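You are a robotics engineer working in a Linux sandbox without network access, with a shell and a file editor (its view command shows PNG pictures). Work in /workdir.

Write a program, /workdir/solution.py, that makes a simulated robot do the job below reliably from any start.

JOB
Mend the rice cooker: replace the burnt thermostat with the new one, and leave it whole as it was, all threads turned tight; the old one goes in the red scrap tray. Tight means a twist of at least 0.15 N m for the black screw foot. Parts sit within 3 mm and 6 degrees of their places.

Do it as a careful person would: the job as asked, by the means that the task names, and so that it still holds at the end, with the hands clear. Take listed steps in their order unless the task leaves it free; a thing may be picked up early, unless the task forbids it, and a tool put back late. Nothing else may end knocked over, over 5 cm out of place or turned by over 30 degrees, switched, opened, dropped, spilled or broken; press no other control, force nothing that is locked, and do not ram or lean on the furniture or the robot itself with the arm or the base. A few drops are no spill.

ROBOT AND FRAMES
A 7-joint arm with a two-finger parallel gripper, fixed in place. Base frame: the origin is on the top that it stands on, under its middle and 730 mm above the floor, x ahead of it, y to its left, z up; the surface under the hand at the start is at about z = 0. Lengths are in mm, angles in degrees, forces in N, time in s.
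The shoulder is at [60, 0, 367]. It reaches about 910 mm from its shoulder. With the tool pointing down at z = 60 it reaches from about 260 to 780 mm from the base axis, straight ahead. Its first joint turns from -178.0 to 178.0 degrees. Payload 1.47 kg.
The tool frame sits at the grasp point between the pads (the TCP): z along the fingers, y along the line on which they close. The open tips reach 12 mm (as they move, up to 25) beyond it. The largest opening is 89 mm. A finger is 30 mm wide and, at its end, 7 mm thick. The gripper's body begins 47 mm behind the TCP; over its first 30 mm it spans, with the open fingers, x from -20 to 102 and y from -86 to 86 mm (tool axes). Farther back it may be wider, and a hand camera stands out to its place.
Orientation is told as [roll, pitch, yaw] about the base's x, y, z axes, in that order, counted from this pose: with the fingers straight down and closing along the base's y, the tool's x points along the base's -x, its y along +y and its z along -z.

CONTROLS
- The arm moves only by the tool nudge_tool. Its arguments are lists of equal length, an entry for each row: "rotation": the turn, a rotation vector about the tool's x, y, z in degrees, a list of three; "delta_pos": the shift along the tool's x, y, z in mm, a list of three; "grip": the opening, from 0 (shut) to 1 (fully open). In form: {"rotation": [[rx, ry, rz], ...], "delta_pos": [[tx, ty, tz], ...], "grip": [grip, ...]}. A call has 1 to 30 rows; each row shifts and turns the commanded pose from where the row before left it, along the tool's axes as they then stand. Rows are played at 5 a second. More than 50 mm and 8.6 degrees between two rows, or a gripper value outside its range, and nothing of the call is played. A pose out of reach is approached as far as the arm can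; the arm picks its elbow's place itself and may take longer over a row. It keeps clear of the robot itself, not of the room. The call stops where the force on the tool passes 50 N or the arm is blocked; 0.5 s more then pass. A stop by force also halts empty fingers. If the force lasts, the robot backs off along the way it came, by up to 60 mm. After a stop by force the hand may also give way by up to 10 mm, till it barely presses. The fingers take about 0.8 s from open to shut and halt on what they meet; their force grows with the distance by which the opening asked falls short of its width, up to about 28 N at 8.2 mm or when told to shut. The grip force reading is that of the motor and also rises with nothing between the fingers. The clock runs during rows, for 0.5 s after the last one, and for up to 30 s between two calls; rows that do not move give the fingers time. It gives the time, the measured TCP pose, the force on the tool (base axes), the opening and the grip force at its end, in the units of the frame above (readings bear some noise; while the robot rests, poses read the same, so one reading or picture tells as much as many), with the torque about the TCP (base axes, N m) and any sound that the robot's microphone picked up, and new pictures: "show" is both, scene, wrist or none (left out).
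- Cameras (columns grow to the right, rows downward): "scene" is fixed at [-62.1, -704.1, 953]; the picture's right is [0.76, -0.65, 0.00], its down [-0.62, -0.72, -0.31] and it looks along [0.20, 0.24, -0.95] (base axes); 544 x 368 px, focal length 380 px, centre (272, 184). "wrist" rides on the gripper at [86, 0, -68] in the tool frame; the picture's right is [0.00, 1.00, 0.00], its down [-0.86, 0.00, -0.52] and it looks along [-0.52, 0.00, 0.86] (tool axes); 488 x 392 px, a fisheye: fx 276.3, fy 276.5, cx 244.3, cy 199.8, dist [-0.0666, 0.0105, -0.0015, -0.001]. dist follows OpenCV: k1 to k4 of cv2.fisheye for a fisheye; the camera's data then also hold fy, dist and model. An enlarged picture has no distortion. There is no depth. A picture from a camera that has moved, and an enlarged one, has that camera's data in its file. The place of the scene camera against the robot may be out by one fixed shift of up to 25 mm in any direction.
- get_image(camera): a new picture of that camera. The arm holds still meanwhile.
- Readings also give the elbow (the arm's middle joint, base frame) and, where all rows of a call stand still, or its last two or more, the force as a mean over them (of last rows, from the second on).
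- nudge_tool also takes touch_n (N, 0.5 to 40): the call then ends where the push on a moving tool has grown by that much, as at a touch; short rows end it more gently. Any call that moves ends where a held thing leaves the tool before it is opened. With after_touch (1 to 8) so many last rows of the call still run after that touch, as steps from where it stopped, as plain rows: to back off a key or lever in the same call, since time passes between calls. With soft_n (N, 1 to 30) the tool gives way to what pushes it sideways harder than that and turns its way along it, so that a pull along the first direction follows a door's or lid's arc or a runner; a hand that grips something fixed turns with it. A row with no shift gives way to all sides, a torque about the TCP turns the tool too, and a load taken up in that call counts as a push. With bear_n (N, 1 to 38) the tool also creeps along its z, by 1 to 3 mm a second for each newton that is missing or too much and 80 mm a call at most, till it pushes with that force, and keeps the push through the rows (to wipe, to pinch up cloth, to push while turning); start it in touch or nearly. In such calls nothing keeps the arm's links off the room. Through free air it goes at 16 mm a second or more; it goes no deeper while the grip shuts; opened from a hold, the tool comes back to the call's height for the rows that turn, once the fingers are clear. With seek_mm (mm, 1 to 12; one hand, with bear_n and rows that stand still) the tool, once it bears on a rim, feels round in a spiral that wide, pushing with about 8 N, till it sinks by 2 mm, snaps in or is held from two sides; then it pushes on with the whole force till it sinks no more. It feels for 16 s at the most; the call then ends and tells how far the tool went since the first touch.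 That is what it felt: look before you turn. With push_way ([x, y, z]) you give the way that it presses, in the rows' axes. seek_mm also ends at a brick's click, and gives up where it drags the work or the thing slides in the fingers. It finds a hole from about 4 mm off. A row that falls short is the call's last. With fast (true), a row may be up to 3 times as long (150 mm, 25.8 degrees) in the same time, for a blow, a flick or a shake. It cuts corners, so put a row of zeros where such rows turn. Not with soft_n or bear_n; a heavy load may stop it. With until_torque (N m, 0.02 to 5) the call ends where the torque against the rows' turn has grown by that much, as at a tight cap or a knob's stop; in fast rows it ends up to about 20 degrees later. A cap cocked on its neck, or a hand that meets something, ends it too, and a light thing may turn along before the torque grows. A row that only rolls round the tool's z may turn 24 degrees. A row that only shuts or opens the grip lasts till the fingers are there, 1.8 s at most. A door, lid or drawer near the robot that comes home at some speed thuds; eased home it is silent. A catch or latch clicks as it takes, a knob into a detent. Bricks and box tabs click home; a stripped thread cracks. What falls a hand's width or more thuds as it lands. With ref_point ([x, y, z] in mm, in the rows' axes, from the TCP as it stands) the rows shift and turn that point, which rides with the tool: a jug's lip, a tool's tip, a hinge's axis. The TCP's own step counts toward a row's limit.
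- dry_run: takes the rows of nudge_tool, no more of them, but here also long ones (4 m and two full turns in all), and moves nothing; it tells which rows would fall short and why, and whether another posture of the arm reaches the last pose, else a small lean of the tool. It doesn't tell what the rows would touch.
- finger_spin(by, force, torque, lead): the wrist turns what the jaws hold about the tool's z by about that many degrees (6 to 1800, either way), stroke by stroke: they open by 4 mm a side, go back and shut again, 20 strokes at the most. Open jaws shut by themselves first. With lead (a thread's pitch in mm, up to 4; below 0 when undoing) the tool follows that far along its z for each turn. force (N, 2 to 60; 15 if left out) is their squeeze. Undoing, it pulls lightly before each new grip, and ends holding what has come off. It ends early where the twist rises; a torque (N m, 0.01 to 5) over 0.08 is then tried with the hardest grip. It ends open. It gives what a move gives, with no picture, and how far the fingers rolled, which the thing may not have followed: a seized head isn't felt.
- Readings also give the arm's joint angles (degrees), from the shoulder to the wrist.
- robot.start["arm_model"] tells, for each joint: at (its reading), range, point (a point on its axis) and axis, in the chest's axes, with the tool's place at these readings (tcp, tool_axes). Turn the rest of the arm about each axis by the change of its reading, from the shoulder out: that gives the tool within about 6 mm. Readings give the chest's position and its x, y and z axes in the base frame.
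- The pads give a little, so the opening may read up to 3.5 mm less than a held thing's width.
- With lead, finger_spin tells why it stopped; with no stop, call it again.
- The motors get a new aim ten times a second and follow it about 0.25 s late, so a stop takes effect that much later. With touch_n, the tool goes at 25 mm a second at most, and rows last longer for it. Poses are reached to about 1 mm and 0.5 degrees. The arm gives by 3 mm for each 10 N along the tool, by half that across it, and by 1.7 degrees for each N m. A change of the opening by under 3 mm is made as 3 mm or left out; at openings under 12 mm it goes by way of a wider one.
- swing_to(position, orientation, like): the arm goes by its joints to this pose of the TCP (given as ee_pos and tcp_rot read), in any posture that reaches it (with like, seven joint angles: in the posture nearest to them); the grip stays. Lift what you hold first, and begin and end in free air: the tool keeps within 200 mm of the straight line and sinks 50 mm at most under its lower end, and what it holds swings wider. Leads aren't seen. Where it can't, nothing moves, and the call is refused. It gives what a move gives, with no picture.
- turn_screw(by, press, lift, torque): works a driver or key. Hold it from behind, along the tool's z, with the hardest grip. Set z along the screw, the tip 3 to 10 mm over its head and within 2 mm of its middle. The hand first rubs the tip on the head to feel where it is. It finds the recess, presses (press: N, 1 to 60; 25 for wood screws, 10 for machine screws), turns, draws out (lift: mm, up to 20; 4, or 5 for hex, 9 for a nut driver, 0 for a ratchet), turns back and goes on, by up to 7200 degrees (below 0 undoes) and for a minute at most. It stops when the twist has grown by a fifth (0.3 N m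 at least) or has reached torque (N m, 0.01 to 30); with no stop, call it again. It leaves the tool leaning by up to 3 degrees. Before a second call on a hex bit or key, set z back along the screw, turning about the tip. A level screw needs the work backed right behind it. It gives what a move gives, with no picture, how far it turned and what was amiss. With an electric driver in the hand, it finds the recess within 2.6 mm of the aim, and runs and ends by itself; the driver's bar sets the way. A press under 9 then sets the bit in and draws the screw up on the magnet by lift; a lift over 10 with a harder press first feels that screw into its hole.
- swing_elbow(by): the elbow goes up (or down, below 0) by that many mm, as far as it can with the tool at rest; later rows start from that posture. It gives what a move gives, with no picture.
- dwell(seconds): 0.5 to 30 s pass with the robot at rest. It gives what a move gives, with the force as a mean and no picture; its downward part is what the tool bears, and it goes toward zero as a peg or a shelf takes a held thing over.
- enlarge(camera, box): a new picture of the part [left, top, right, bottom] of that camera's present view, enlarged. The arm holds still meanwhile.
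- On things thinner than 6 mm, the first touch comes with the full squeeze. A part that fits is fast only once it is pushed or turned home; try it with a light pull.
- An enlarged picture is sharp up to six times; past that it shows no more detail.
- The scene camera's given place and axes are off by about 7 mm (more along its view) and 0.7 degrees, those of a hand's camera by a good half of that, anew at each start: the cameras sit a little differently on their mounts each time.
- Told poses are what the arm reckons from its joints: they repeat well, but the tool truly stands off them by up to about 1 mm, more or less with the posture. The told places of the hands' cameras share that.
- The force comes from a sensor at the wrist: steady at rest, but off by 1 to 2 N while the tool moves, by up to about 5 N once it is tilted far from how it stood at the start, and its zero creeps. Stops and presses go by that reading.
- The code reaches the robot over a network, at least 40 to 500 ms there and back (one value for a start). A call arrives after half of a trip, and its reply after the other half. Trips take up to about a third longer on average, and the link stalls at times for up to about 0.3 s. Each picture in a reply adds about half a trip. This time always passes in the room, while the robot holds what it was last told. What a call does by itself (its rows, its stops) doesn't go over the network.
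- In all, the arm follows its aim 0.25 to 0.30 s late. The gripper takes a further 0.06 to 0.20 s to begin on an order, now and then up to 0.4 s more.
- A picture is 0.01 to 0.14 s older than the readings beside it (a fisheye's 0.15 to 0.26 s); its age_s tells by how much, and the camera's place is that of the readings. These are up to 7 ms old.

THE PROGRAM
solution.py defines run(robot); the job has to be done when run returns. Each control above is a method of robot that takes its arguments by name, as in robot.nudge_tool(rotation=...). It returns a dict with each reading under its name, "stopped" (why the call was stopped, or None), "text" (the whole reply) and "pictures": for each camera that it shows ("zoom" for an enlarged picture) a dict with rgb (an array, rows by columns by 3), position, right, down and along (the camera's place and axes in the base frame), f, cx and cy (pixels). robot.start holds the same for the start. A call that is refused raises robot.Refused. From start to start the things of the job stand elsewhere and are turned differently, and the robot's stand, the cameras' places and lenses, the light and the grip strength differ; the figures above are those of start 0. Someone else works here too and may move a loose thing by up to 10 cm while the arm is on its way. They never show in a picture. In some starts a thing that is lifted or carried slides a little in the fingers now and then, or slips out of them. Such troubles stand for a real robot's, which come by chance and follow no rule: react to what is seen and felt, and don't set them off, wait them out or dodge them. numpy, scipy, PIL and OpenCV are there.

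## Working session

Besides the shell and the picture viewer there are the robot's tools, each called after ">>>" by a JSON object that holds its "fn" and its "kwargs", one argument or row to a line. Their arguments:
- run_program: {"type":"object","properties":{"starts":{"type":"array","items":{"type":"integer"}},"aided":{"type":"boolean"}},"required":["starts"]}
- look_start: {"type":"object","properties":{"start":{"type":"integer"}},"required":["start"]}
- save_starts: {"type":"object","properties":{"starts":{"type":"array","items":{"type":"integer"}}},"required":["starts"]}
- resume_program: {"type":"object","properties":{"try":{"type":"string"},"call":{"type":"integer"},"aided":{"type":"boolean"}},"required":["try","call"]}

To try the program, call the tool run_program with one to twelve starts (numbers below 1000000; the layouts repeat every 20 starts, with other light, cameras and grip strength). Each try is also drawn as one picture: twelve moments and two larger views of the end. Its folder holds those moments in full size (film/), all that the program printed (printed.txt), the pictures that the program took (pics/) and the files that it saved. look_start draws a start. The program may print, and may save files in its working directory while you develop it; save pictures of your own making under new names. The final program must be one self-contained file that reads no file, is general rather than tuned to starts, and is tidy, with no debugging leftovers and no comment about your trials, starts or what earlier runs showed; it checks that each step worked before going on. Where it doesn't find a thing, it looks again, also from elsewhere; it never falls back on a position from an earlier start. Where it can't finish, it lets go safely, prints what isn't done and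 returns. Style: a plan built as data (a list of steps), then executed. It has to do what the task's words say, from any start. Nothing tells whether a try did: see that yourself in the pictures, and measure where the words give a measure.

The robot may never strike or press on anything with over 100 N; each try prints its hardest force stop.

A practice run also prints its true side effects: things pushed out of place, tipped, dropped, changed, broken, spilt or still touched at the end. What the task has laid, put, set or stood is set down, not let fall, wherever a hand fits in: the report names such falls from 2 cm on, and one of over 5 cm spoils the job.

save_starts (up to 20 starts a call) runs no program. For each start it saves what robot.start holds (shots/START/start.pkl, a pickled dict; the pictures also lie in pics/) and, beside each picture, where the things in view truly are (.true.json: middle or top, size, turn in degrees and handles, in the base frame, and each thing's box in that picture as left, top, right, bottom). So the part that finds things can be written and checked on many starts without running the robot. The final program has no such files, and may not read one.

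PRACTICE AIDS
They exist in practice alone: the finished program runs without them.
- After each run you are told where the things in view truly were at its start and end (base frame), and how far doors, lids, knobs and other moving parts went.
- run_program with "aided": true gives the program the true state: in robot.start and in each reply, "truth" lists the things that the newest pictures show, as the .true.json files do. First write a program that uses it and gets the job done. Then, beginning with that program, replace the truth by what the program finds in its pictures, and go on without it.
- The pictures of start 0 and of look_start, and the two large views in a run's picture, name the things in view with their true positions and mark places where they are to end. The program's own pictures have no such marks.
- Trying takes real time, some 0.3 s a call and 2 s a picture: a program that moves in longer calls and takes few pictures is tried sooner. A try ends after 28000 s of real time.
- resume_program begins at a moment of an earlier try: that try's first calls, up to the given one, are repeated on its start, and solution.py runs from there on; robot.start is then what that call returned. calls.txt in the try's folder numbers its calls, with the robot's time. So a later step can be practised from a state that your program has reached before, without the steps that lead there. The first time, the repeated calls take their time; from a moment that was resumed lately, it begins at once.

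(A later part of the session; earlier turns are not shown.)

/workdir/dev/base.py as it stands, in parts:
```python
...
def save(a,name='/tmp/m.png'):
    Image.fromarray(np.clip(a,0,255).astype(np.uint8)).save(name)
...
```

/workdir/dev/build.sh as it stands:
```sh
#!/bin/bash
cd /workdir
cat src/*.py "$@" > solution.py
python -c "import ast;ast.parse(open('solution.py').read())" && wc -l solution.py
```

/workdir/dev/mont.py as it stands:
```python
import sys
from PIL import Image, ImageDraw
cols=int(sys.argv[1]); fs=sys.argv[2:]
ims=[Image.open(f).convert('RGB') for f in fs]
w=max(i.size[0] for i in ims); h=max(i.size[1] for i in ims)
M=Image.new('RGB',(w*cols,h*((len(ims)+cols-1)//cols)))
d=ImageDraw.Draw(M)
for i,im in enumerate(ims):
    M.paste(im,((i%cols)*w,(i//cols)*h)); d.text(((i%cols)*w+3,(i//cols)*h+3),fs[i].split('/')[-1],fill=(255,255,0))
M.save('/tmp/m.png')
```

View /tmp/m.png

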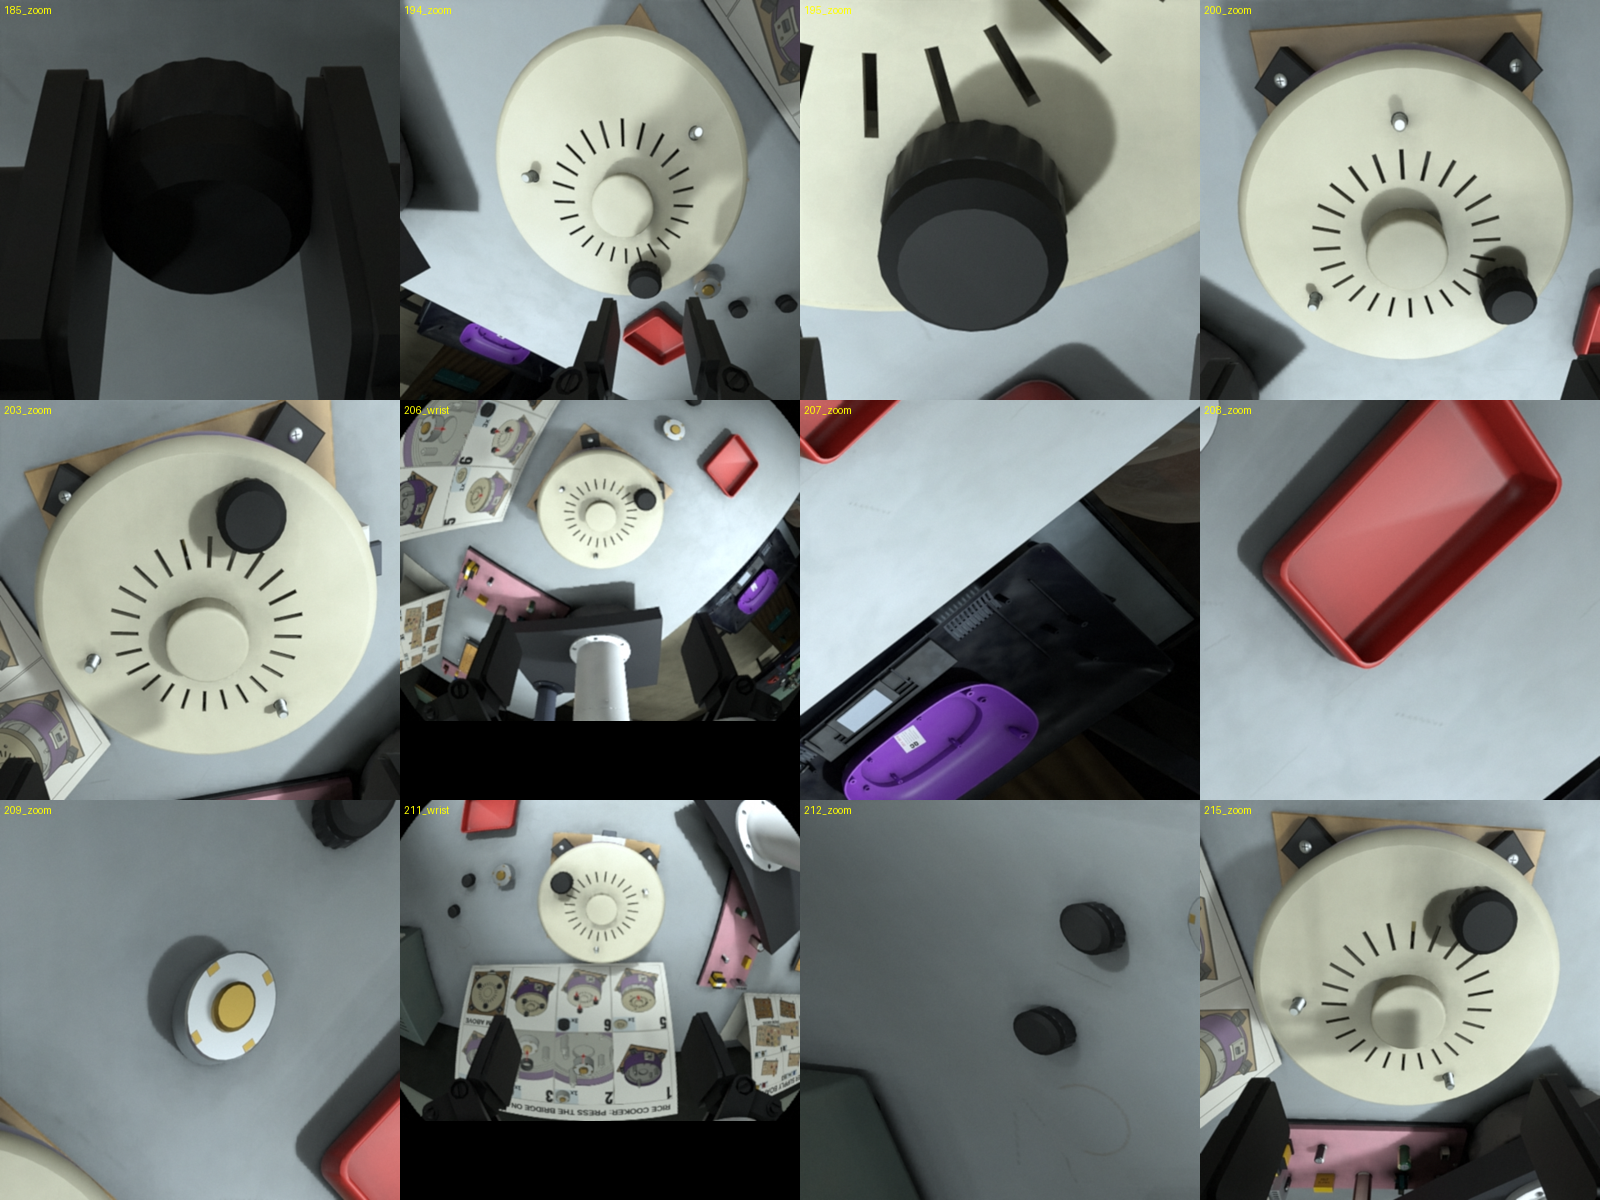

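```bash
cd /workdir && cat dev/debug.py; cat dev/resume.py; cat src/30_arm.py | sed -n 80,330p
```

```text
# ======== development instrumentation (not part of the final program)
import pickle as _pk, time as _tm, traceback as _tb
_LOG = open("log.txt", "w")
_FITS = []
_J = {}
def _log(*a):
    print(*a, file=_LOG, flush=True)
def _f(a, n=1):
    return "[" + " ".join(f"{x:.{n}f}" for x in np.ravel(a)) + "]"
def _P(p):
    return "None" if p is None else f"{_f(p.place,2)} yaw {p.yaw:.1f} lean {p.lean:.1f}"
class _D(dict):
    def __missing__(s, k):
        return next(v for q, v in s.items() if q.shape is k.shape and q.redness == k.redness)
_KN = _D({FOOT: "foot", SHELL: "shell", BRIDGE: "bridge", SPRING: "spring", THERMOSTAT: "new", BURNT_THERMOSTAT: "burnt", TRAY: "tray"})
for _k, _vs in OVERTURNED.items():
    for _v in _vs:
        if _k is not BURNT_THERMOSTAT:
            _KN[_v] = _KN[_k] + ("-side" if _v.nudge else "-lying" if _v.period == 360 else "-inv")
_TN = {"foot": "screw foot", "shell": "base shell", "bridge": "bridge", "spring": "spring", "new": "new thermo", "burnt": "burnt thermo", "tray": "scrap tray"}
def _truth(kn, near):
    ts = [t for t in _J.get("truth", []) if _TN[kn.split("-")[0]] in t["name"] or "-" in kn and kn[:3] == "new" and "thermo" in t["name"]]
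    if not ts:
        return ""
    t = min(ts, key=lambda t: apart(t.get("centre", t.get("top")), near))
    return f"TRUE {t.get('centre', t.get('top'))} z0 {t.get('foot_top_z',[0])[0]} yaw {t['yaw']} tilt {t.get('tilt')}"
class _Rob:
    def __init__(s, r):
        s.r, s.start, s.Refused, s.n = r, r.start, r.Refused, 0
    def __getattr__(s, name):
        def call(**k):
            o = getattr(s.r, name)(**k)
            s.n += 1
            if "truth" in o:
                _J["truth"] = o["truth"]
            if "ee_pos" in o:
                extra = " ".join(l for l in o["text"].splitlines() if l.startswith("heard") or "out of reach" in l)
                j = o["joint angles"]
                _log(f"   #{s.n} {name[:5]} n{len(k.get('grip', []))} t{o['t']:.0f} p{_f(o['ee_pos'])} r{_f(o['tcp_rot'])} F{_f(o.get('mean force', o['ft_force']))} Tz{o['wrist_torque'][2]} w{o['grip_width']} g{o['gripper_force']} j3 {j[2]:.0f} j7 {j[6]:.0f}",
                     {a: b for a, b in k.items() if a not in ("rotation", "delta_pos", "grip")} or "", (o["stopped"] or "")[:60], extra[:150])
            else:
                _log(f"   #{s.n} {name} {k.get('box','')}")
            _J["n"] = s.n
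            return o
        return call
_view0 = Arm.view
def _view(self, picture):
    v = _view0(self, picture)
    v.n, v.tool, v.width, v.truth = _J.get("n", 0), self.tool, self.now["grip_width"], _J.get("truth")
    return v
Arm.view = _view
_m0 = Job.matches
def _m(self, kind, pose, share, view):
    ok = _m0(self, kind, pose, share, view)
    c = np.median(sample(view.smooth, view.project(pose.carry(kind.patches))), axis=0)
    import sys
    who = sys._getframe(1).f_code.co_name
    who = sys._getframe(2).f_code.co_name if who == "note" else who
    _log(f"  SEE {who} {_KN[kind]} #{view.n} share {share:.2f} red {redness(c) - self.bench.tint:.2f} {'ok' if ok else 'NO'} {_P(pose)}", _truth(_KN[kind], pose.place))
    _FITS.append(dict(who=who, kind=_KN[kind], n=view.n, place=pose.place, axes=pose.axes, share=share, ok=ok, width=view.width, mount=self.arm.mount, truth=view.truth, cooker=(self.cooker.place, self.cooker.axes)))
    return ok
Job.matches = _m
def _wrap(name, after=None):
    f0 = getattr(Job, name)
    def f(self, *a, **k):
        nm = [n for n, p in self.parts.items() if any(p is x for x in a)]
        if after is None:
            _log(f" > {name} {nm}")
        before = self.hold
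        r = f0(self, *a, **k)
        if after:
            after(self, r, before, *a)
        return r
    setattr(Job, name, f)
for _n in ("survey", "take_off", "scrap", "put_in", "clip_on", "screw_on", "recover", "hunt", "pick", "park", "insert", "tighten", "release", "start_thread", "screw_home", "turn_over", "make_room", "retrieve"):
    _wrap(_n)
_fit0 = fit
def fit(*a, **k):
    r = _fit0(*a, **k)
    _J.setdefault("fits", []).append((r, a[2][0]))
    del _J["fits"][:-12]
    return r
def _ch(self, r, before):
    v = _J["fits"][-1][1]
    pose = self.arm.tool @ self.hold
    kn = _KN[self.carried.kind]
    share = max(x[1] for x, w in _J["fits"] if w is v)
    d = before.inverse() @ self.hold
    _log(f"  HOLD {kn} #{v.n} share {share:.2f} hold {_f(self.hold.place,2)} change {_f(self.hold.place - before.place,2)} rot {_f(Rotation.from_matrix(self.hold.axes @ before.axes.T).as_rotvec(degrees=True))} world {_P(pose)}", _truth(kn, pose.place))
    _FITS.append(dict(who="hold", kind=kn, n=v.n, place=pose.place, axes=pose.axes, share=share, ok=True, width=v.width, mount=self.arm.mount, truth=v.truth, before=(before.place, before.axes), tool=(self.arm.tool.place, self.arm.tool.axes)))
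_wrap("check_hold", _ch)
_wrap("measure_cooker", lambda self, r, b, *a: _log(f"  COOKER {_P(self.cooker)} shares {[round(x[1], 2) for x, w in _J['fits'][-2:]]}"))
_wrap("measure_stud", lambda self, r, b, *a: _log(f"  STUD {_P(a[0].seat)} share {_J['fits'][-1][0][1]:.2f}"))
_wrap("free_spot", lambda self, r, b, *a: _log(f"  SPOT {_KN[a[0].kind]} {_f(r)}"))
_wrap("seated", lambda self, r, b, *a: _log(f"  SEATED {r} {_P(self.seat(a[0]).inverse() @ a[0].pose) if a[0].pose else ''}"))
_wrap("turning_place", lambda self, r, b, *a: _log(f"  TURNPLACE {_P(r)} roll {wrap(bearing(r.place) - r.yaw):.0f} clear", [round(self.clearance(st, hand_points(a[0].kind.opening, w), self.columns(a[0]))) for st, w in zip(tipping(a[0].kind, r), (0, 1))]))
_bf0 = best_fit
def best_fit(*a):
    r = _bf0(*a)
    _J.setdefault("bf", []).append(f"{_KN[a[0]]} {r[1]:.2f}")
    return r
_wrap("sight", lambda self, r, b, *a: _log("      alts", *_J.pop("bf")) if a[0].sort in OVERTURNED else _J.pop("bf"))
_STATES = []
_do0 = Job.do
def _do(self, action, name):
    if self.cooker is not None:
        pp = lambda p: None if p is None else (p.place, p.axes)
        _STATES.append(dict(n=_J.get("n"), step=(action, name), mount=self.arm.mount, cooker=pp(self.cooker), ways=(0,), bare=np.packbits(self.bench.bare), tint=self.bench.tint,
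            parts={k: (_KN[p.kind], pp(p.pose), pp(p.seat)) for k, p in self.parts.items()}))
        _pk.dump(_STATES, open("states.pkl", "wb"))
    return _do0(self, action, name)
Job.do = _do
def _restore(robot, st):
    r = _Rob(robot)
    r.start = r.nudge_tool(rotation=[[0, 0, 0]], delta_pos=[[0, 0, 0]], grip=[robot.start.get("grip_width", 60) / 88.7], show="wrist")
    job = Job(r); up = lambda p: None if p is None else Pose(*p)
    job.arm.opening = r.start["grip_width"]
    way = upright((0, 0), 0, st["ways"][0])
    job.arm.mount, job.cooker, job.bench.tint = st["mount"], up(st["cooker"]) @ way, st["tint"]
    job.bench.open_up(np.unpackbits(st["bare"])[:job.bench.bare.size].reshape(job.bench.bare.shape) > 0)
    for k, (kn, pose, seat) in st["parts"].items():
        p = job.parts[k]; p.pose, p.seat = up(pose), seat and way.inverse() @ up(seat); p.kind = {v: q for q, v in _KN.items()}[kn]
    return job
_print0 = print
def _pr(*a, **k):
    _print0(*a, **k)
    if "file" not in k:
        _print0("!!", *a, file=_LOG, flush=True)
print = _pr
_run0 = run
def run(robot):
    t0 = _tm.process_time()
    try:
        _run0(_Rob(robot))
    except Exception:
        print(_tb.format_exc()[-900:])
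    print("cpu", round(_tm.process_time() - t0))
    _pk.dump(_FITS, open("fits.pkl", "wb"))
"""resume.py RUN STATE_INDEX BODY_FILE: builds solution.py with a restored job; BODY defines body(job, robot)."""
import sys,pickle,base64,zlib,subprocess
run,k,body=sys.argv[1],int(sys.argv[2]),sys.argv[3]
S=pickle.load(open(f'/workdir/runs/{run}/states.pkl','rb'))
print([(i,s['n'],s['step'][1]) for i,s in enumerate(S)])
blob=base64.b64encode(zlib.compress(pickle.dumps(S[k]))).decode()
open('/tmp/extra.py','w').write(f'''
import base64,zlib
_ST=_pk.loads(zlib.decompress(base64.b64decode("{blob}")))
{open(body).read()}
def run(robot):
    try:
        job=_restore(robot,_ST)
        body(job,job.robot)
    except Exception:
        print(_tb.format_exc()[-900:])
    _pk.dump(_FITS, open("fits.pkl", "wb"))
''')
subprocess.run(['/workdir/dev/build.sh','dev/debug.py','/tmp/extra.py'])
        self.aim = self.tool
        self.opening = FULL_OPENING
        self.held = None
        self.heard = ""
        self.mount = np.zeros(6)

    @property
    def tool(self):
        return tool_pose(self.now)

    @property
    def stance(self):
        return Stance(self.aim.place, *face_and_tilt(self.aim.axes))

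    @property
    def roll(self):
        return self.now["joint angles"][6]

    @property
    def push(self):
        """The upward force on the tool."""
        return self.now.get("mean force", self.now["ft_force"])[2]

    def grips(self, width):
        return self.now["gripper_force"] > 6 and -4.5 < self.now["grip_width"] - width < 2.5

    def play(self, poses, **options):
        """Runs through the poses, a row each. Returns why it ended early, or None."""
        for first in range(0, len(poses), 30):
            chunk = poses[first:first + 30]
            rows = [before.inverse() @ after for before, after in zip([self.aim] + chunk, chunk)]
            self.now = self.robot.nudge_tool(
                rotation=[Rotation.from_matrix(row.axes).as_rotvec(degrees=True).round(5).tolist() for row in rows],
                delta_pos=[row.place.round(5).tolist() for row in rows],
                grip=[min(1.0, self.opening / FULL_OPENING)] * len(rows), **options)
            self.heard += " ".join(text for text in self.now["text"].splitlines() if text.startswith("heard"))
            ended = self.now["stopped"] or ("out of reach" if "out of reach" in self.now["text"] else None)
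            self.aim = self.tool if ended else chunk[-1]
            if self.held and not self.grips(self.held):
                width, self.held = self.held, None
                self.rest(4)
                if not self.grips(width):
                    raise Trouble("it slipped out of the fingers")
                self.held = width
            if ended:
                return ended
        return None

    def rest(self, rows=2):
        self.play([self.aim] * rows)

    def path(self, goal, pace):
        """Poses along the straight way there, bent round the robot's own column."""
        start = self.stance
        level = bearing(start.place) - self.roll
        face0 = level + wrap(start.face - level)
        swing = bearing(start.place) + wrap(bearing(goal.place) - bearing(start.place))
        face1 = swing + wrap(goal.face - swing)
        askew = Rotation.from_matrix(attitude(face0, start.tilt).T @ self.aim.axes).as_rotvec()
        fine = np.linspace(start.place, goal.place, 61)
        out = fine[:, :2] - SHOULDER[:2]
        radius = np.linalg.norm(out, axis=1)
        least = min(NEAREST + 40, radius[0], radius[-1])
        fine[:, :2] = SHOULDER[:2] + out * (np.maximum(radius, least) / radius)[:, None]
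        run = np.concatenate([[0], np.cumsum(np.linalg.norm(np.diff(fine, axis=0), axis=1) + 1e-9)])
        swept = math.hypot(face1 - face0, goal.tilt - start.tilt) + math.degrees(np.linalg.norm(askew))
        rows = max(1, math.ceil(run[-1] / pace), math.ceil(swept / 8))
        return [Pose([np.interp(k * run[-1], run, fine[:, i]) for i in range(3)],
                     attitude(face0 + k * (face1 - face0), start.tilt + k * (goal.tilt - start.tilt))
                     @ Rotation.from_rotvec(askew * (1 - k)).as_matrix()) for k in np.arange(1, rows + 1) / rows]

    def go(self, goal, pace=40.0, wait=0):
        """A move through free air."""
        poses = self.path(goal, pace)
        ended = self.play(poses + poses[-1:] * wait)
        if ended:
            raise Trouble(f"the arm didn't get there ({ended})")
        if np.linalg.norm(self.tool.place - self.aim.place) > 1.8:
            self.aim = Pose(self.tool.place, self.aim.axes)

    def settle(self, goal):
        """Comes down to a stance. The joints stick, so a miss is made up for by coming in the same way again."""
        end = Pose(goal.place, attitude(goal.face, goal.tilt))
        run_up = np.array([0, 0, 7]) + 2.5 * heading(bearing(goal.place) + 90)
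        for _ in range(3):
            poses = self.path(goal._replace(place=goal.place + run_up), 25.0)
            if self.play(poses + [end.moved(k * run_up) for k in (1, 0.5, 0, 0)]):
                raise Trouble("the hand met something")
            miss = end.inverse() @ self.tool
            skew = Rotation.from_matrix(miss.axes).magnitude()
            if np.hypot(*miss.place[:2]) < 0.5 and abs(miss.place[2]) < 1 and skew < 0.009:
                break
            self.aim = self.tool

    def rise(self, z):
        if self.aim.place[2] < z - 1:
            self.go(self.stance._replace(place=at(self.aim.place, z)))

    def square_up(self):
        """Wrist rolls make the elbow wander sideways; this brings it back over the arm's plane."""
        joints = self.now["joint angles"]
        if abs(joints[2]) > (70 if self.held else 45):
            self.rise(SWING_HEIGHT)
            like = [bearing(self.aim.place), 0, 0, joints[3], 0, joints[5], wrist_roll(self.stance)]
            with contextlib.suppress(self.robot.Refused):
                self.now = self.robot.swing_to(position=self.now["ee_pos"], orientation=self.now["tcp_rot"], like=like)
                self.aim = self.tool

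    def travel(self, goal, height=TRAVEL_HEIGHT):
        """Up, across and down."""
        height = max(height, goal.place[2])
        self.square_up()
        self.rise(height)
        if height > goal.place[2]:
            self.go(goal._replace(place=at(goal.place, height)))
        self.go(goal, wait=2)

    def shift(self, by, pace=40.0, wait=0, **options):
        rows = max(1, math.ceil(np.linalg.norm(by) / pace))
        poses = [self.aim.moved(np.array(by) * k / rows) for k in range(1, rows + 1)]
        return self.play(poses + poses[-1:] * wait, **options)

    def lower(self, z, pace=1.5):
        """Sinks toward that height; tells whether it came to stand on something before."""
        touched = math.inf
        while self.aim.place[2] > z + 0.2:
            if not self.shift([0, 0, z - self.aim.place[2]], pace, touch_n=3.0):
                return False
            if touched - self.tool.place[2] < 0.5:
                break
            touched, pace = self.tool.place[2], 1.5
        return touched < math.inf

    def seek(self):
        """Feels round for the hole that the held part stands beside."""
        if not self.play([self.aim] * 2, bear_n=6, seek_mm=3):
            self.aim = self.tool.moved([0, 0, -self.push / STIFFNESS])
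            self.unload()

    def unload(self):
        """Takes the push off the tool where it stands."""
        self.shift([0, 0, self.tool.place[2] - self.aim.place[2]])

    def spin(self, degrees, sink=0.0, pace=23.9, **options):
        """Rolls about the fingers' axis; positive is clockwise seen from above."""
        rows = max(1, math.ceil(abs(degrees) / pace))
        return self.play([Pose(self.aim.place - [0, 0, sink * k], self.aim.axes @ turn("z", degrees * k))
                          for k in np.arange(1, rows + 1) / rows], **options)

    def jaws(self, opening):
        self.held, self.opening = None, opening
        self.rest(1)

    def clasp(self, width):
        """Shuts the fingers on a part of that width."""
        self.jaws(max(0.0, width - 12))
        if not self.grips(width):
            self.rest(3)
        if not self.grips(width):
            raise Trouble("the fingers didn't close on it")
        self.held = width

    def wrist_lens(self):
        data = self.robot.start["pictures"]["wrist"]
        since = self.tool @ tool_pose(self.robot.start).inverse()
        moved = {key: since.axes @ data[key] for key in ("right", "down", "along")}
        return Lens({**data, **moved, "position": since.carry(data["position"])}, data["rgb"].shape[1::-1], self.mount)

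    def view(self, picture):
        return View(picture, self.mount, [self.tool.carry(corners(*box)) for box in hand_boxes(self.now["grip_width"])])

    def look(self):
        return self.view(self.robot.get_image(camera="wrist")["pictures"]["wrist"])

    def look_at(self, point, radius):
        """An enlarged picture of what lies within that radius of the point."""
        lens = self.wrist_lens()
        half = float(np.clip(radius * lens.pixels_per_mm(point), 42, 170))
        middle = np.clip(lens.project(point), half, lens.size - half)
        box = [int(v) for v in (*(middle - half), *(middle + half))]
        return self.view(self.robot.enlarge(camera="wrist", box=box)["pictures"]["zoom"])
```

```bash
cd /workdir && cat src/40_bench.py; cat dev/check.py; ls dev; ls runs | tail -30
```

```text
# ---------------------------------------------------------------- the bench


class Bench:
    """A map of the bare table, and the columns that stand on it."""
    STEP, HALF = 5.0, 1100.0

    def __init__(self):
        self.grid = plane((0, 0), self.HALF, self.STEP, 0)
        self.bare = np.zeros(self.grid.shape[:2], bool)
        self.depth, self.top = np.zeros(self.bare.shape), np.zeros(self.bare.shape)
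        self.tint = 0.0

    def add(self, view):
        table, uv = bare_table(view), view.project(self.grid)
        if table.any():
            self.tint = redness(np.median(view.smooth[table > 0], axis=0))
        near = np.linalg.norm(self.grid - view.place, axis=-1) < 2 * view.place[2]
        self.open_up(near & view.sees(uv) & (sample(table, uv) > 0))

    def know(self, xy, radius):
        """Takes a known thing off the map; its columns stand for it from now on."""
        self.open_up(distances(self.grid, xy) < radius)

    def open_up(self, cells):
        self.bare |= cells
        bare = ndimage.binary_closing(self.bare) & (np.abs(self.grid).max(-1) > STAND_HALF_WIDTH)
        self.depth = self.STEP * (ndimage.distance_transform_edt(bare) - ndimage.distance_transform_edt(~bare))
        self.top = ndimage.binary_fill_holes(bare).astype(float)

    def read(self, layer, points):
        cells = (np.asarray(points)[..., :2] + self.HALF) / self.STEP
        return ndimage.map_coordinates(layer, np.moveaxis(cells, -1, 0), order=1, mode="nearest")

    def room(self, points):
        """The distance from anything unknown; below zero inside it."""
        return self.read(self.depth, points)

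    def on_top(self, points):
        """Which points are on bare table, or have it all round them."""
        return self.read(self.top, points) > 0.5


def redness(colour):
    return np.log((colour[..., 0] + 3) / (colour[..., 2] + 3))


def gap_to(points, columns):
    """The distance of each point from the nearest of the columns."""
    x, y, radius, top = np.array(columns).T
    aside = np.hypot(points[..., None, 0] - x, points[..., None, 1] - y) - radius
    above = points[..., None, 2] - top
    outside = np.hypot(np.maximum(aside, 0), np.maximum(above, 0))
    return (outside + np.minimum(np.maximum(aside, above), 0)).min(-1)
import re,glob,sys,numpy as np
for f in sorted(glob.glob(f'/workdir/runs/{sys.argv[1]}*/log.txt')):
    L=open(f).read(); 
    tq=[max(float(x) for x in re.findall(r'Tz(\S+)',seg)) for seg in re.split(r' > screw_on',L)[1:]]
    fz=max(np.linalg.norm([float(x) for x in m.split()]) for m in re.findall(r' F\[(.*?)\]',L))
    seeks=[re.findall(r"> insert \['(.*?)'",L[:m.start()])[-1] for m in re.finditer('seek_mm',L)]
    seat=[(round(float(np.hypot(float(a),float(b))),1),round(float(c),1)) for a,b,c in re.findall(r'SEATED True \[(\S+) (\S+) (\S+)\]',L)]
    print(f.split('/')[-2][-3:],'Tz',tq,'Fmax',round(fz),'snap',L.count('snap'),'seeks',seeks,'studs',re.findall(r'STUD .* share (\S+)',L),'worst seat',max(s[0] for s in seat),max(abs(s[1]) for s in seat),len(seat))
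b_over.py
base.py
build.sh
check.py
debug.py
drops.py
e1.py
e2.py
f.sh
fallen.py
lg.py
lib.py
maps.py
mont.py
pic.py
resume.py
resume_many.py
sub.py
sv.py
t_cooker.py
x_drop.py
x_post.py
x_seek.py
026_start152
027_start140
028_start144
029_start148
030_start151
031_start152
032_start200
032_start201
032_start202
032_start203
032_start204
032_start205
032_start206
032_start207
032_start208
032_start209
032_start210
032_start211
033_start212
033_start213
033_start214
033_start215
033_start216
033_start217
033_start218
033_start219
033_start220
033_start221
033_start222
033_start223
```

```bash
cd /workdir && cat > /tmp/extra.py <<'E'
PLAN = PLAN[:4]
E
dev/build.sh dev/debug.py /tmp/extra.py; cat dev/lib.py; cat dev/pic.py; cat dev/f.sh
```

```text
1836 solution.py
import numpy as np, cv2, math, json
from scipy.spatial.transform import Rotation as Rot
R0 = np.diag([-1.0, 1.0, -1.0])
def rot_of(rpy): return Rot.from_euler('xyz', rpy, degrees=True).as_matrix() @ R0
def down(yaw, pitch=0, roll=0): return Rot.from_euler('z', yaw, degrees=True).as_matrix() @ rot_of([roll, pitch, 0])
class Arm:
    def __init__(s, robot):
        s.r = robot; s.last = robot.start; s.grip = min(1.0, robot.start['grip_width']/88.7)
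    @property
    def p(s): return np.array(s.last['ee_pos'], float)
    @property
    def R(s): return rot_of(s.last['tcp_rot'])
    def log(s, tag):
        l = s.last
        print(tag, 't', l['t'], 'p', l['ee_pos'], 'r', l['tcp_rot'], 'F', l['ft_force'], 'T', l['wrist_torque'], 'w', l['grip_width'], 'gf', l['gripper_force'], 'stop', (l['stopped'] or '')[:70])
        std = ('t:', 'ee_pos', 'tcp_rot', 'ft_force', 'wrist_torque', 'grip_width', 'gripper_force', 'joint angles', 'elbow', 'chest')
        for ln in l['text'].split('\n'):
            if not ln.startswith(std+('truth','joints allow','mean force','stopped')): print('      |', ln[:400])
    def call(s, name, tag='', **k):
        out = getattr(s.r, name)(**k)
        if 'ee_pos' in out: s.last = out; s.log(name + ' ' + tag)
        return out
    def move(s, p=None, R=None, grip=None, step=40, astep=8, tag='', hold=0, **k):
        p0, Ra = s.p, s.R
        p = p0 if p is None else np.array(p, float); R = Ra if R is None else R
        if grip is not None: s.grip = grip
        rv = Rot.from_matrix(Ra.T @ R).as_rotvec(degrees=True)
        n = max(1, math.ceil(np.linalg.norm(p - p0) / step), math.ceil(np.linalg.norm(rv) / astep))
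        rows = []
        for i in range(n):
            Ri = Ra @ Rot.from_rotvec(rv * i / n, degrees=True).as_matrix()
            rows.append(((rv / n).tolist(), (Ri.T @ (p - p0) / n).tolist()))
        rows += [([0, 0, 0], [0, 0, 0])] * hold
        for i in range(0, len(rows), 30):
            c = rows[i:i + 30]
            out = s.call('nudge_tool', tag, rotation=[a for a, b in c], delta_pos=[b for a, b in c], grip=[s.grip] * len(c), **k)
            if out['stopped']: break
        return out
    def rel(s, d, n=1, rot=(0, 0, 0), grip=None, tag='', hold=0, **k):
        if grip is not None: s.grip = grip
        dt = (s.R.T @ np.array(d, float) / n).tolist()
        return s.call('nudge_tool', tag, rotation=[[r / n for r in rot]] * n + [[0,0,0]]*hold, delta_pos=[dt] * n+ [[0,0,0]]*hold, grip=[s.grip] * (n+hold), **k)
    def truth(s, out=None):
        for t in (out or s.last).get('truth', []): print('      T', t)
def tip(w): 
    y = 35.465 - (88.7 - w) / 2
    return 12 + math.sqrt(55**2 - y*y) - 42.04
def zoom_at(a, P, half=60, cam='wrist'):
    # enlarge about a base-frame point
    R = a.R; c = a.p + R @ np.array([86, 0, -68.])
    right = R @ np.array([0,1,0.]); dn = R @ np.array([-0.8555,0,-0.5177]); al = R @ np.array([-0.5177,0,0.8555])
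    d = np.array(P) - c; x, y, z = d @ right, d @ dn, d @ al
    th = math.atan2(math.hypot(x, y), z); r = th*(1-0.0666*th**2+0.0105*th**4); k = 276.3*r/max(1e-6,math.hypot(x,y))
    u, v = 244.3 + k*x, 199.8 + k*y
    b = [int(max(0,u-half)), int(max(0,v-half)), int(min(488,u+half)), int(min(392,v+half))]
    return a.r.enlarge(camera='wrist', box=b)
def azim(p): return math.degrees(math.atan2(p[1], p[0]-60))
def cur_yaw(a):
    y = a.last['tcp_rot'][2]; want = 180 + azim(a.p) - a.last['joint angles'][6]
    return y + 360*round((want-y)/360)
def goto(a, p, yaw=None, grip=None, step=45, pitch=0, **k):
    p=np.array(p,float); y0=cur_yaw(a)
    if yaw is None: yaw=y0
    yaw = yaw + 360*round((180+azim(p)-yaw)/360)
    if grip is not None: a.grip=grip
    p0=a.p; n=max(1,math.ceil(np.linalg.norm(p-p0)/step),math.ceil((abs(yaw-y0)+abs(pitch-a.last["tcp_rot"][1]))/8))
    R=a.R; rows=[]; E=Rot.from_matrix(down(y0).T@R).as_rotvec(); E1=Rot.from_matrix(down(0).T@down(0,pitch)).as_rotvec()
    for i in range(1,n+1):
        Ri=down(y0+(yaw-y0)*i/n)@Rot.from_rotvec(E+(E1-E)*i/n).as_matrix()
        rows.append((Rot.from_matrix(R.T@Ri).as_rotvec(degrees=True).tolist(),(R.T@(p-p0)/n).tolist())); R=Ri
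    for i in range(0,n,30):
        c=rows[i:i+30]
        o=a.call('nudge_tool','goto',rotation=[x for x,y in c],delta_pos=[y for x,y in c],grip=[a.grip]*len(c),**k)
        if o['stopped']: break
    return o
def spin(a,deg,dz,grip,per=24,**k):
    n=math.ceil(abs(deg)/per); a.grip=grip
    return a.call('nudge_tool','spin',rotation=[[0,0,deg/n]]*n,delta_pos=[[0,0,-dz/n]]*n,grip=[grip]*n,**k)
def tr(o,*names):
    for t in o.get('truth',[]):
        if any(n in t['name'] for n in names): print('      T',t['name'],t.get('centre'),t.get('yaw'),t.get('tilt'),t.get('foot_top_z'))
import glob,re,sys,os
def picmap(run):
    d=f'/workdir/runs/{run}'
    fs=sorted(glob.glob(d+'/pics/*.png'),key=lambda f:int(os.path.basename(f).split('_')[0]))
    fs=[f for f in fs if not os.path.basename(f).startswith('000_')]
    ns=[int(m.group(1)) for m in re.finditer(r'#(\d+) (enlarge|get_image)',open(d+'/log.txt').read())]
    assert 0<=len(fs)-len(ns)<=1,(len(fs),len(ns))
    return dict(zip(ns[::-1],fs[::-1]))
if __name__=='__main__':
    m=picmap(sys.argv[1]); print(' '.join(m[int(n)] for n in sys.argv[2:]))
#!/bin/bash
cd /workdir; python dev/lg.py "$@" | sed -E 's/ j3 -?[0-9]+ j7 -?[0-9]+//; s/ t[0-9]+ / /; s/: the force on the tool changed by as much a//; s/; the commande.*//; s/ lean 0.0//' | cut -c1-175
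```

>>> {"fn": "run_program", "kwargs": {
  "starts": [212],
  "aided": true
}}

```text
start 212: the program ran to its end; ended at 291 s after 178 calls; force stops 0; side effects: none; picture: runs/034_start212/film.png
truly, at the start (base frame, mm): new thermostat middle [461.0, -186.0, 14.0], turned -60.0 degrees; cream base shell middle [351.0, -44.0, 107.0], turned -45.0 degrees; black screw foot middle [394.0, -2.0, 121.0], turned -45.0 degrees; black screw foot middle [367.0, -102.0, 121.0], turned -45.0 degrees; black screw foot middle [293.0, -29.0, 121.0], turned -45.0 degrees; scrap tray top [397.0, -306.0, 4.0], turned -46.0 degrees; red scrap tray middle [397.0, -306.0, 13.0], turned -46.0 degrees
truly, at the end (base frame, mm): new thermostat middle [461.0, -186.0, 14.0], turned -60.0 degrees; cream base shell middle [351.0, -44.0, 107.0], turned -45.0 degrees; black screw foot middle [535.0, -227.0, 10.0], turned 20.0 degrees; black screw foot middle [367.0, -102.0, 121.0], turned -45.0 degrees; black screw foot middle [612.0, -201.0, 10.0], turned 34.0 degrees; scrap tray top [397.0, -306.0, 4.0], turned -46.0 degrees; rice cooker leaflet middle [565.0, 95.0, 133.0], turned -38.0 degrees; green round capacitor middle [144.0, 141.0, 25.0], turned 135.0 degrees; red scrap tray middle [397.0, -306.0, 13.0], turned -46.0 degrees; black round capacitor middle [220.0, 217.0, 22.0], turned -45.0 degrees; large yellow transformer middle [258.0, 255.0, 27.0], turned 135.0 degrees
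The rice cooker is mended.
cpu 7
```

```bash
cd /workdir && grep -E "SEE|COOKER|SPOT| > |HOLD|!!" runs/034_start212/log.txt | cut -c1-230; grep -n "#16[0-3] " runs/034_start212/log.txt | cut -c1-200
```

```text
 > survey []
 > hunt ['tray']
  SEE sight tray #19 share 0.71 red 0.68 ok [423.51 -289.39 0.00] yaw 137.1 lean 0.0 TRUE [397.0, -306.0, 4.0] z0 0 yaw -46.0 tilt None
 > hunt ['new thermostat']
  SEE sight new #22 share 0.80 red 0.02 ok [470.45 -178.83 0.00] yaw 33.2 lean 0.0 TRUE [461.0, -186.0, 14.0] z0 0.0 yaw -60.0 tilt 0
 > take_off ['foot 1']
  COOKER [354.16 -46.40 89.00] yaw 48.6 lean 0.0 shares [0.98, 0.14]
  SEE in_cooker foot #25 share 0.86 red 0.01 ok [393.85 -1.67 112.29] yaw 48.6 lean 0.0 TRUE [394.0, -2.0, 121.0] z0 112.0 yaw -45.0 tilt 0
 > pick ['foot 1']
 > park []
  SPOT shell [244.2 -256.4]
  SPOT bridge [544.2 -116.4]
  SPOT foot [534.2 -226.4]
  HOLD foot #81 share 0.86 hold [0.76 0.38 27.38] change [0.16 0.38 -0.52] rot [0.2 -0.1 0.0] world [535.40 -225.91 35.52] yaw -79.9 lean 0.4 TRUE [535.0, -227.0, 46.0] z0 36.0 yaw 19.0 tilt 1
 > release []
 > take_off ['foot 2']
  COOKER [351.98 -40.70 89.00] yaw 48.7 lean 0.0 shares [0.98, 0.17]
  SEE in_cooker foot #90 share 0.86 red 0.05 ok [293.22 -28.67 112.17] yaw 48.7 lean 0.0 TRUE [293.0, -29.0, 121.0] z0 112.0 yaw -45.0 tilt 0
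 > pick ['foot 2']
 > park []
  SPOT foot [612.0 -200.7]
  HOLD foot #153 share 0.87 hold [0.24 0.50 27.58] change [0.11 0.50 0.65] rot [0.3 0.4 0.0] world [612.72 -200.74 33.82] yaw -120.0 lean 0.6 TRUE [612.0, -201.0, 44.0] z0 35.0 yaw 34.0 tilt 0
 > release []
 > take_off ['foot 3']
  COOKER [351.98 -40.70 89.00] yaw 48.7 lean 0.0 shares [0.15, 0.23]
  SEE in_cooker foot #162 share 0.61 red 0.05 NO [370.73 -97.16 119.65] yaw 48.7 lean 0.0 TRUE [367.0, -102.0, 121.0] z0 112.0 yaw -45.0 tilt 0
 > retrieve ['foot 3']
  SEE sight_fallen foot #168 share 0.31 red 0.20 NO [376.26 -84.14 110.79] yaw -1.8 lean 10.2 TRUE [367.0, -102.0, 121.0] z0 112.0 yaw -45.0 tilt 0
 > hunt ['foot 3']
  SEE sight foot-lying #172 share 0.51 red -0.15 NO [220.57 -425.78 0.00] yaw -40.7 lean 0.0 TRUE [367.0, -102.0, 121.0] z0 112.0 yaw -45.0 tilt 0
  SEE sight foot #173 share 0.24 red -0.00 NO [483.92 -161.89 0.00] yaw 0.0 lean 0.0 TRUE [535.0, -227.0, 10.0] z0 0.0 yaw 20.0 tilt 0
  SEE sight foot-lying #174 share 0.52 red 0.94 NO [362.84 -287.01 0.00] yaw 150.2 lean 0.0 TRUE [535.0, -227.0, 10.0] z0 0.0 yaw 20.0 tilt 0
  SEE sight foot #177 share 0.84 red 0.03 ok [547.52 -215.66 0.00] yaw 0.0 lean 0.0 TRUE [535.0, -227.0, 10.0] z0 0.0 yaw 20.0 tilt 0
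!! The rice cooker is mended.
!! cpu 7
185:   #160 nudge n9 t270 p[371.1 -96.4 189.0] r[0.5 0.0 -116.1] F[-0.3 0.2 0.2] Tz-0.01 w38.0 g0.0 j3 -37 j7 -69   
186:   #161 enlarge [15, 0, 330, 315]
188:   #162 enlarge [194, 166, 293, 265]
189:  SEE in_cooker foot #162 share 0.61 red 0.05 NO [370.73 -97.16 119.65] yaw 48.7 lean 0.0 TRUE [367.0, -102.0, 121.0] z0 112.0 yaw -45.0 tilt 0
191:   #163 nudge n1 t272 p[371.3 -96.5 189.0] r[0.4 0.0 -116.1] F[0.1 -0.0 0.2] Tz-0.01 w88.8 g0.1 j3 -37 j7 -69   
```

```bash
cd /workdir && sed -n 1,30p runs/034_start212/log.txt | cut -c1-160; python - <<'E'
import pickle,glob,numpy as np
np.set_printoptions(precision=2,suppress=True)
for f in sorted(glob.glob('/workdir/runs/0[23]*/states.pkl')):
    try:
        S=pickle.load(open(f,'rb'))
        print(f.split('/')[-2], S[0]['mount'])
    except Exception as e: print(f,e)
E
python dev/mont.py 3 runs/034_start212/pics/{003,007,010,013,015,018}_zoom.png; python -c "
from PIL import Image
im=Image.open('/tmp/m.png'); im.thumbnail((1500,1500)); im.save('/tmp/m.png')"; ls runs/034_start212/pics | head -40; cat dev/sv.py
```

```text
 > survey []
   #1 nudge n10 t3 p[359.3 -59.8 330.2] r[0.1 0.0 51.9] F[0.5 0.4 -0.0] Tz0.0 w88.8 g0.0 j3 25 j7 102   
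   #2 get_image 
   #3 enlarge [138, 43, 346, 251]
   #4 nudge n17 t8 p[373.3 -43.8 330.6] r[0.1 0.1 171.9] F[-0.1 -0.1 -0.1] Tz0.01 w88.8 g0.0 j3 5 j7 -2   
   #5 get_image 
   #6 enlarge [138, 42, 346, 250]
   #7 nudge n17 t12 p[343.5 -23.1 330.1] r[0.1 0.0 -67.7] F[0.1 -0.1 -0.1] Tz0.01 w88.8 g0.1 j3 -15 j7 -108   
   #8 get_image 
   #9 enlarge [138, 42, 347, 251]
   #10 nudge n6 t15 p[350.8 -43.8 190.3] r[0.1 0.0 -67.9] F[0.3 -0.0 -0.3] Tz0.02 w88.8 g0.0 j3 -23 j7 -111   
   #11 enlarge [105, 56, 382, 334]
   #12 nudge n18 t19 p[351.0 -43.7 190.0] r[0.0 -0.1 171.9] F[0.1 0.0 0.1] Tz-0.01 w88.8 g0.1 j3 -1 j7 0   
   #13 enlarge [104, 55, 382, 334]
   #14 nudge n17 t23 p[351.0 -43.9 190.2] r[0.1 -0.2 52.0] F[-0.1 0.1 0.1] Tz0.0 w88.8 g0.1 j3 20 j7 110   
   #15 enlarge [103, 56, 381, 334]
 > hunt ['tray']
   #16 nudge n4 t25 p[350.9 -43.9 330.2] r[0.0 -0.3 52.2] F[0.0 0.1 0.2] Tz0.0 w88.8 g0.0 j3 16 j7 110   
   #17 nudge n3 t27 p[357.1 -44.7 330.3] r[0.1 -0.2 51.6] F[-0.1 0.1 0.1] Tz0.0 w88.8 g0.0 j3 16 j7 110   
   #18 get_image 
   #19 enlarge [56, 0, 161, 104]
  SEE sight tray #19 share 0.71 red 0.68 ok [423.51 -289.39 0.00] yaw 137.1 lean 0.0 TRUE [397.0, -306.0, 4.0] z0 0 yaw -46.0 tilt None
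 > hunt ['new thermostat']
   #20 nudge n3 t29 p[357.1 -44.7 330.3] r[0.1 -0.2 51.6] F[-0.1 0.1 0.1] Tz0.0 w88.8 g0.1 j3 16 j7 110   
   #21 get_image 
   #22 enlarge [84, 48, 168, 132]
  SEE sight new #22 share 0.80 red 0.02 ok [470.45 -178.83 0.00] yaw 33.2 lean 0.0 TRUE [461.0, -186.0, 14.0] z0 0.0 yaw -60.0 tilt 0
      alts new 0.80 new-lying 0.37 new-inv 0.60
 > take_off ['foot 1']
   #23 nudge n6 t32 p[391.0 1.8 190.3] r[0.1 0.1 70.2] F[0.4 -0.2 -0.4] Tz0.0 w88.8 g0.1 j3 24 j7 103   
021_start122 [-5.16  1.36 -5.52  0.03  0.03 -0.64]
022_start122 [-5.16  1.36 -5.52  0.03  0.03 -0.64]
023_start122 [-5.16  1.36 -5.52  0.03  0.03 -0.64]
024_start124 [-3.68 -2.86  6.46  0.06 -0.41 -0.72]
024_start125 [ 2.46 -2.21 -8.2  -0.1   0.09  0.4 ]
024_start126 [-0.21 -0.69 -8.95  0.18 -0.28  0.31]
024_start127 [-0.08 -0.09 -0.21  0.18  0.15  0.61]
024_start128 [ 2.95 -0.59 -1.33  0.25  0.23 -0.39]
024_start129 [ 0.12 -4.31 -1.31 -0.27  0.42  0.05]
024_start130 [-0.58 -3.86 -7.58  0.33  0.11 -0.37]
024_start131 [-0.96 -5.04  5.25 -0.27 -0.02  0.02]
024_start133 [ 1.98 -1.28 -1.59  0.11 -0.52 -0.27]
024_start137 [-0.17 -2.07  2.82  0.22  0.07 -0.26]
024_start138 [ 1.33 -2.55  1.48 -0.09 -0.39  0.27]
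024_start142 [-2.87  1.4  -3.5   0.32  0.09 -0.39]
025_start126 [-0.21 -0.69 -8.95  0.18 -0.28  0.31]
026_start140 [-3.   -3.25 -4.98 -0.15  0.29 -0.17]
026_start141 [-3.09 -5.45 -1.37 -0.08 -0.1   0.02]
026_start143 [-4.06 -1.64 -4.59 -0.03 -0.37  0.32]
026_start144 [ 1.94  0.07 -2.7   0.43  0.08  0.02]
026_start145 [ 1.9  -0.08 -3.66  0.26  0.33 -0.15]
026_start146 [ 2.56 -0.11 -4.21  0.05 -0.21  0.25]
026_start147 [-6.15 -3.27 -5.47  0.25 -0.11  0.44]
026_start148 [-0.88  2.01  6.17 -0.13 -0.13 -0.22]
026_start149 [-4.23 -3.45 -3.05  0.43  0.02 -0.39]
026_start150 [ 2.01 -0.88  3.57 -0.15 -0.04 -0.13]
026_start151 [-2.81 -1.22  4.13  0.26 -0.13 -1.31]
026_start152 [ 1.36 -0.7   3.51 -0.16  0.07  0.41]
027_start140 [-3.   -3.25 -4.98 -0.15  0.29 -0.17]
028_start144 [ 1.94  0.07 -2.7   0.43  0.08  0.02]
029_start148 [-0.88  2.01  6.17 -0.13 -0.13 -0.22]
030_start151 [-2.81 -1.22  4.13  0.26 -0.13 -1.31]
031_start152 [ 1.36 -0.7   3.51 -0.16  0.07  0.41]
032_start200 [-0.5  -2.04  3.07 -0.21 -0.18 -0.11]
032_start201 [-2.86 -1.86  1.08  0.03  0.52 -0.05]
032_start202 [-3.93  0.43  2.38 -0.09  0.46 -0.25]
032_start203 [-3.56  1.1  -0.66  0.41  0.   -0.11]
032_start204 [ 2.97  0.08 -6.51  0.4  -0.03 -0.26]
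032_start205 [-3.43 -1.83 10.97  0.01 -0.2  -0.26]
032_start206 [ 0.71 -3.76 -8.9  -0.26  0.4  -0.03]
032_start207 [-1.86 -2.63  0.19  0.4   0.21 -0.5 ]
032_start208 [-0.24 -0.91  1.83  0.25  0.02 -0.06]
032_start209 [-0.4  -0.61 -5.89  0.03 -0.11  0.24]
032_start210 [-1.16 -2.04  2.24  0.12 -0.01  0.16]
032_start211 [-1.39 -1.53 -1.82  0.16 -0.01  0.15]
034_start212 [-5.44 -3.85  4.43  0.43  1.7  -2.61]
000_scene.json
000_scene.png
000_wrist.json
000_wrist.png
002_wrist.json
002_wrist.png
003_zoom.json
003_zoom.png
006_wrist.json
006_wrist.png
007_zoom.json
007_zoom.png
009_wrist.json
009_wrist.png
010_zoom.json
010_zoom.png
013_zoom.json
013_zoom.png
015_zoom.json
015_zoom.png
018_zoom.json
018_zoom.png
021_wrist.json
021_wrist.png
022_zoom.json
022_zoom.png
025_wrist.json
025_wrist.png
026_zoom.json
026_zoom.png
028_zoom.json
028_zoom.png
029_zoom.json
029_zoom.png
102_zoom.json
102_zoom.png
111_zoom.json
111_zoom.png
112_zoom.json
112_zoom.png
import pickle,sys
from PIL import Image
import numpy as np
s=sys.argv[1]
saved,start=pickle.load(open(f'runs/011_start{s}/survey.pkl','rb'))
fs=[]
for i,(p,n) in enumerate(saved):
    print(i,p['rgb'].shape,{k:(np.round(v,1).tolist() if k!='rgb' and k!='model' else '') for k,v in p.items() if k in('f','cx','cy','position')},n['ee_pos'],n['tcp_rot'])
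    Image.fromarray(p['rgb']).save(f'/tmp/s{i}.png')
print(saved[-1][1]['truth'])
print(start['truth'])
```

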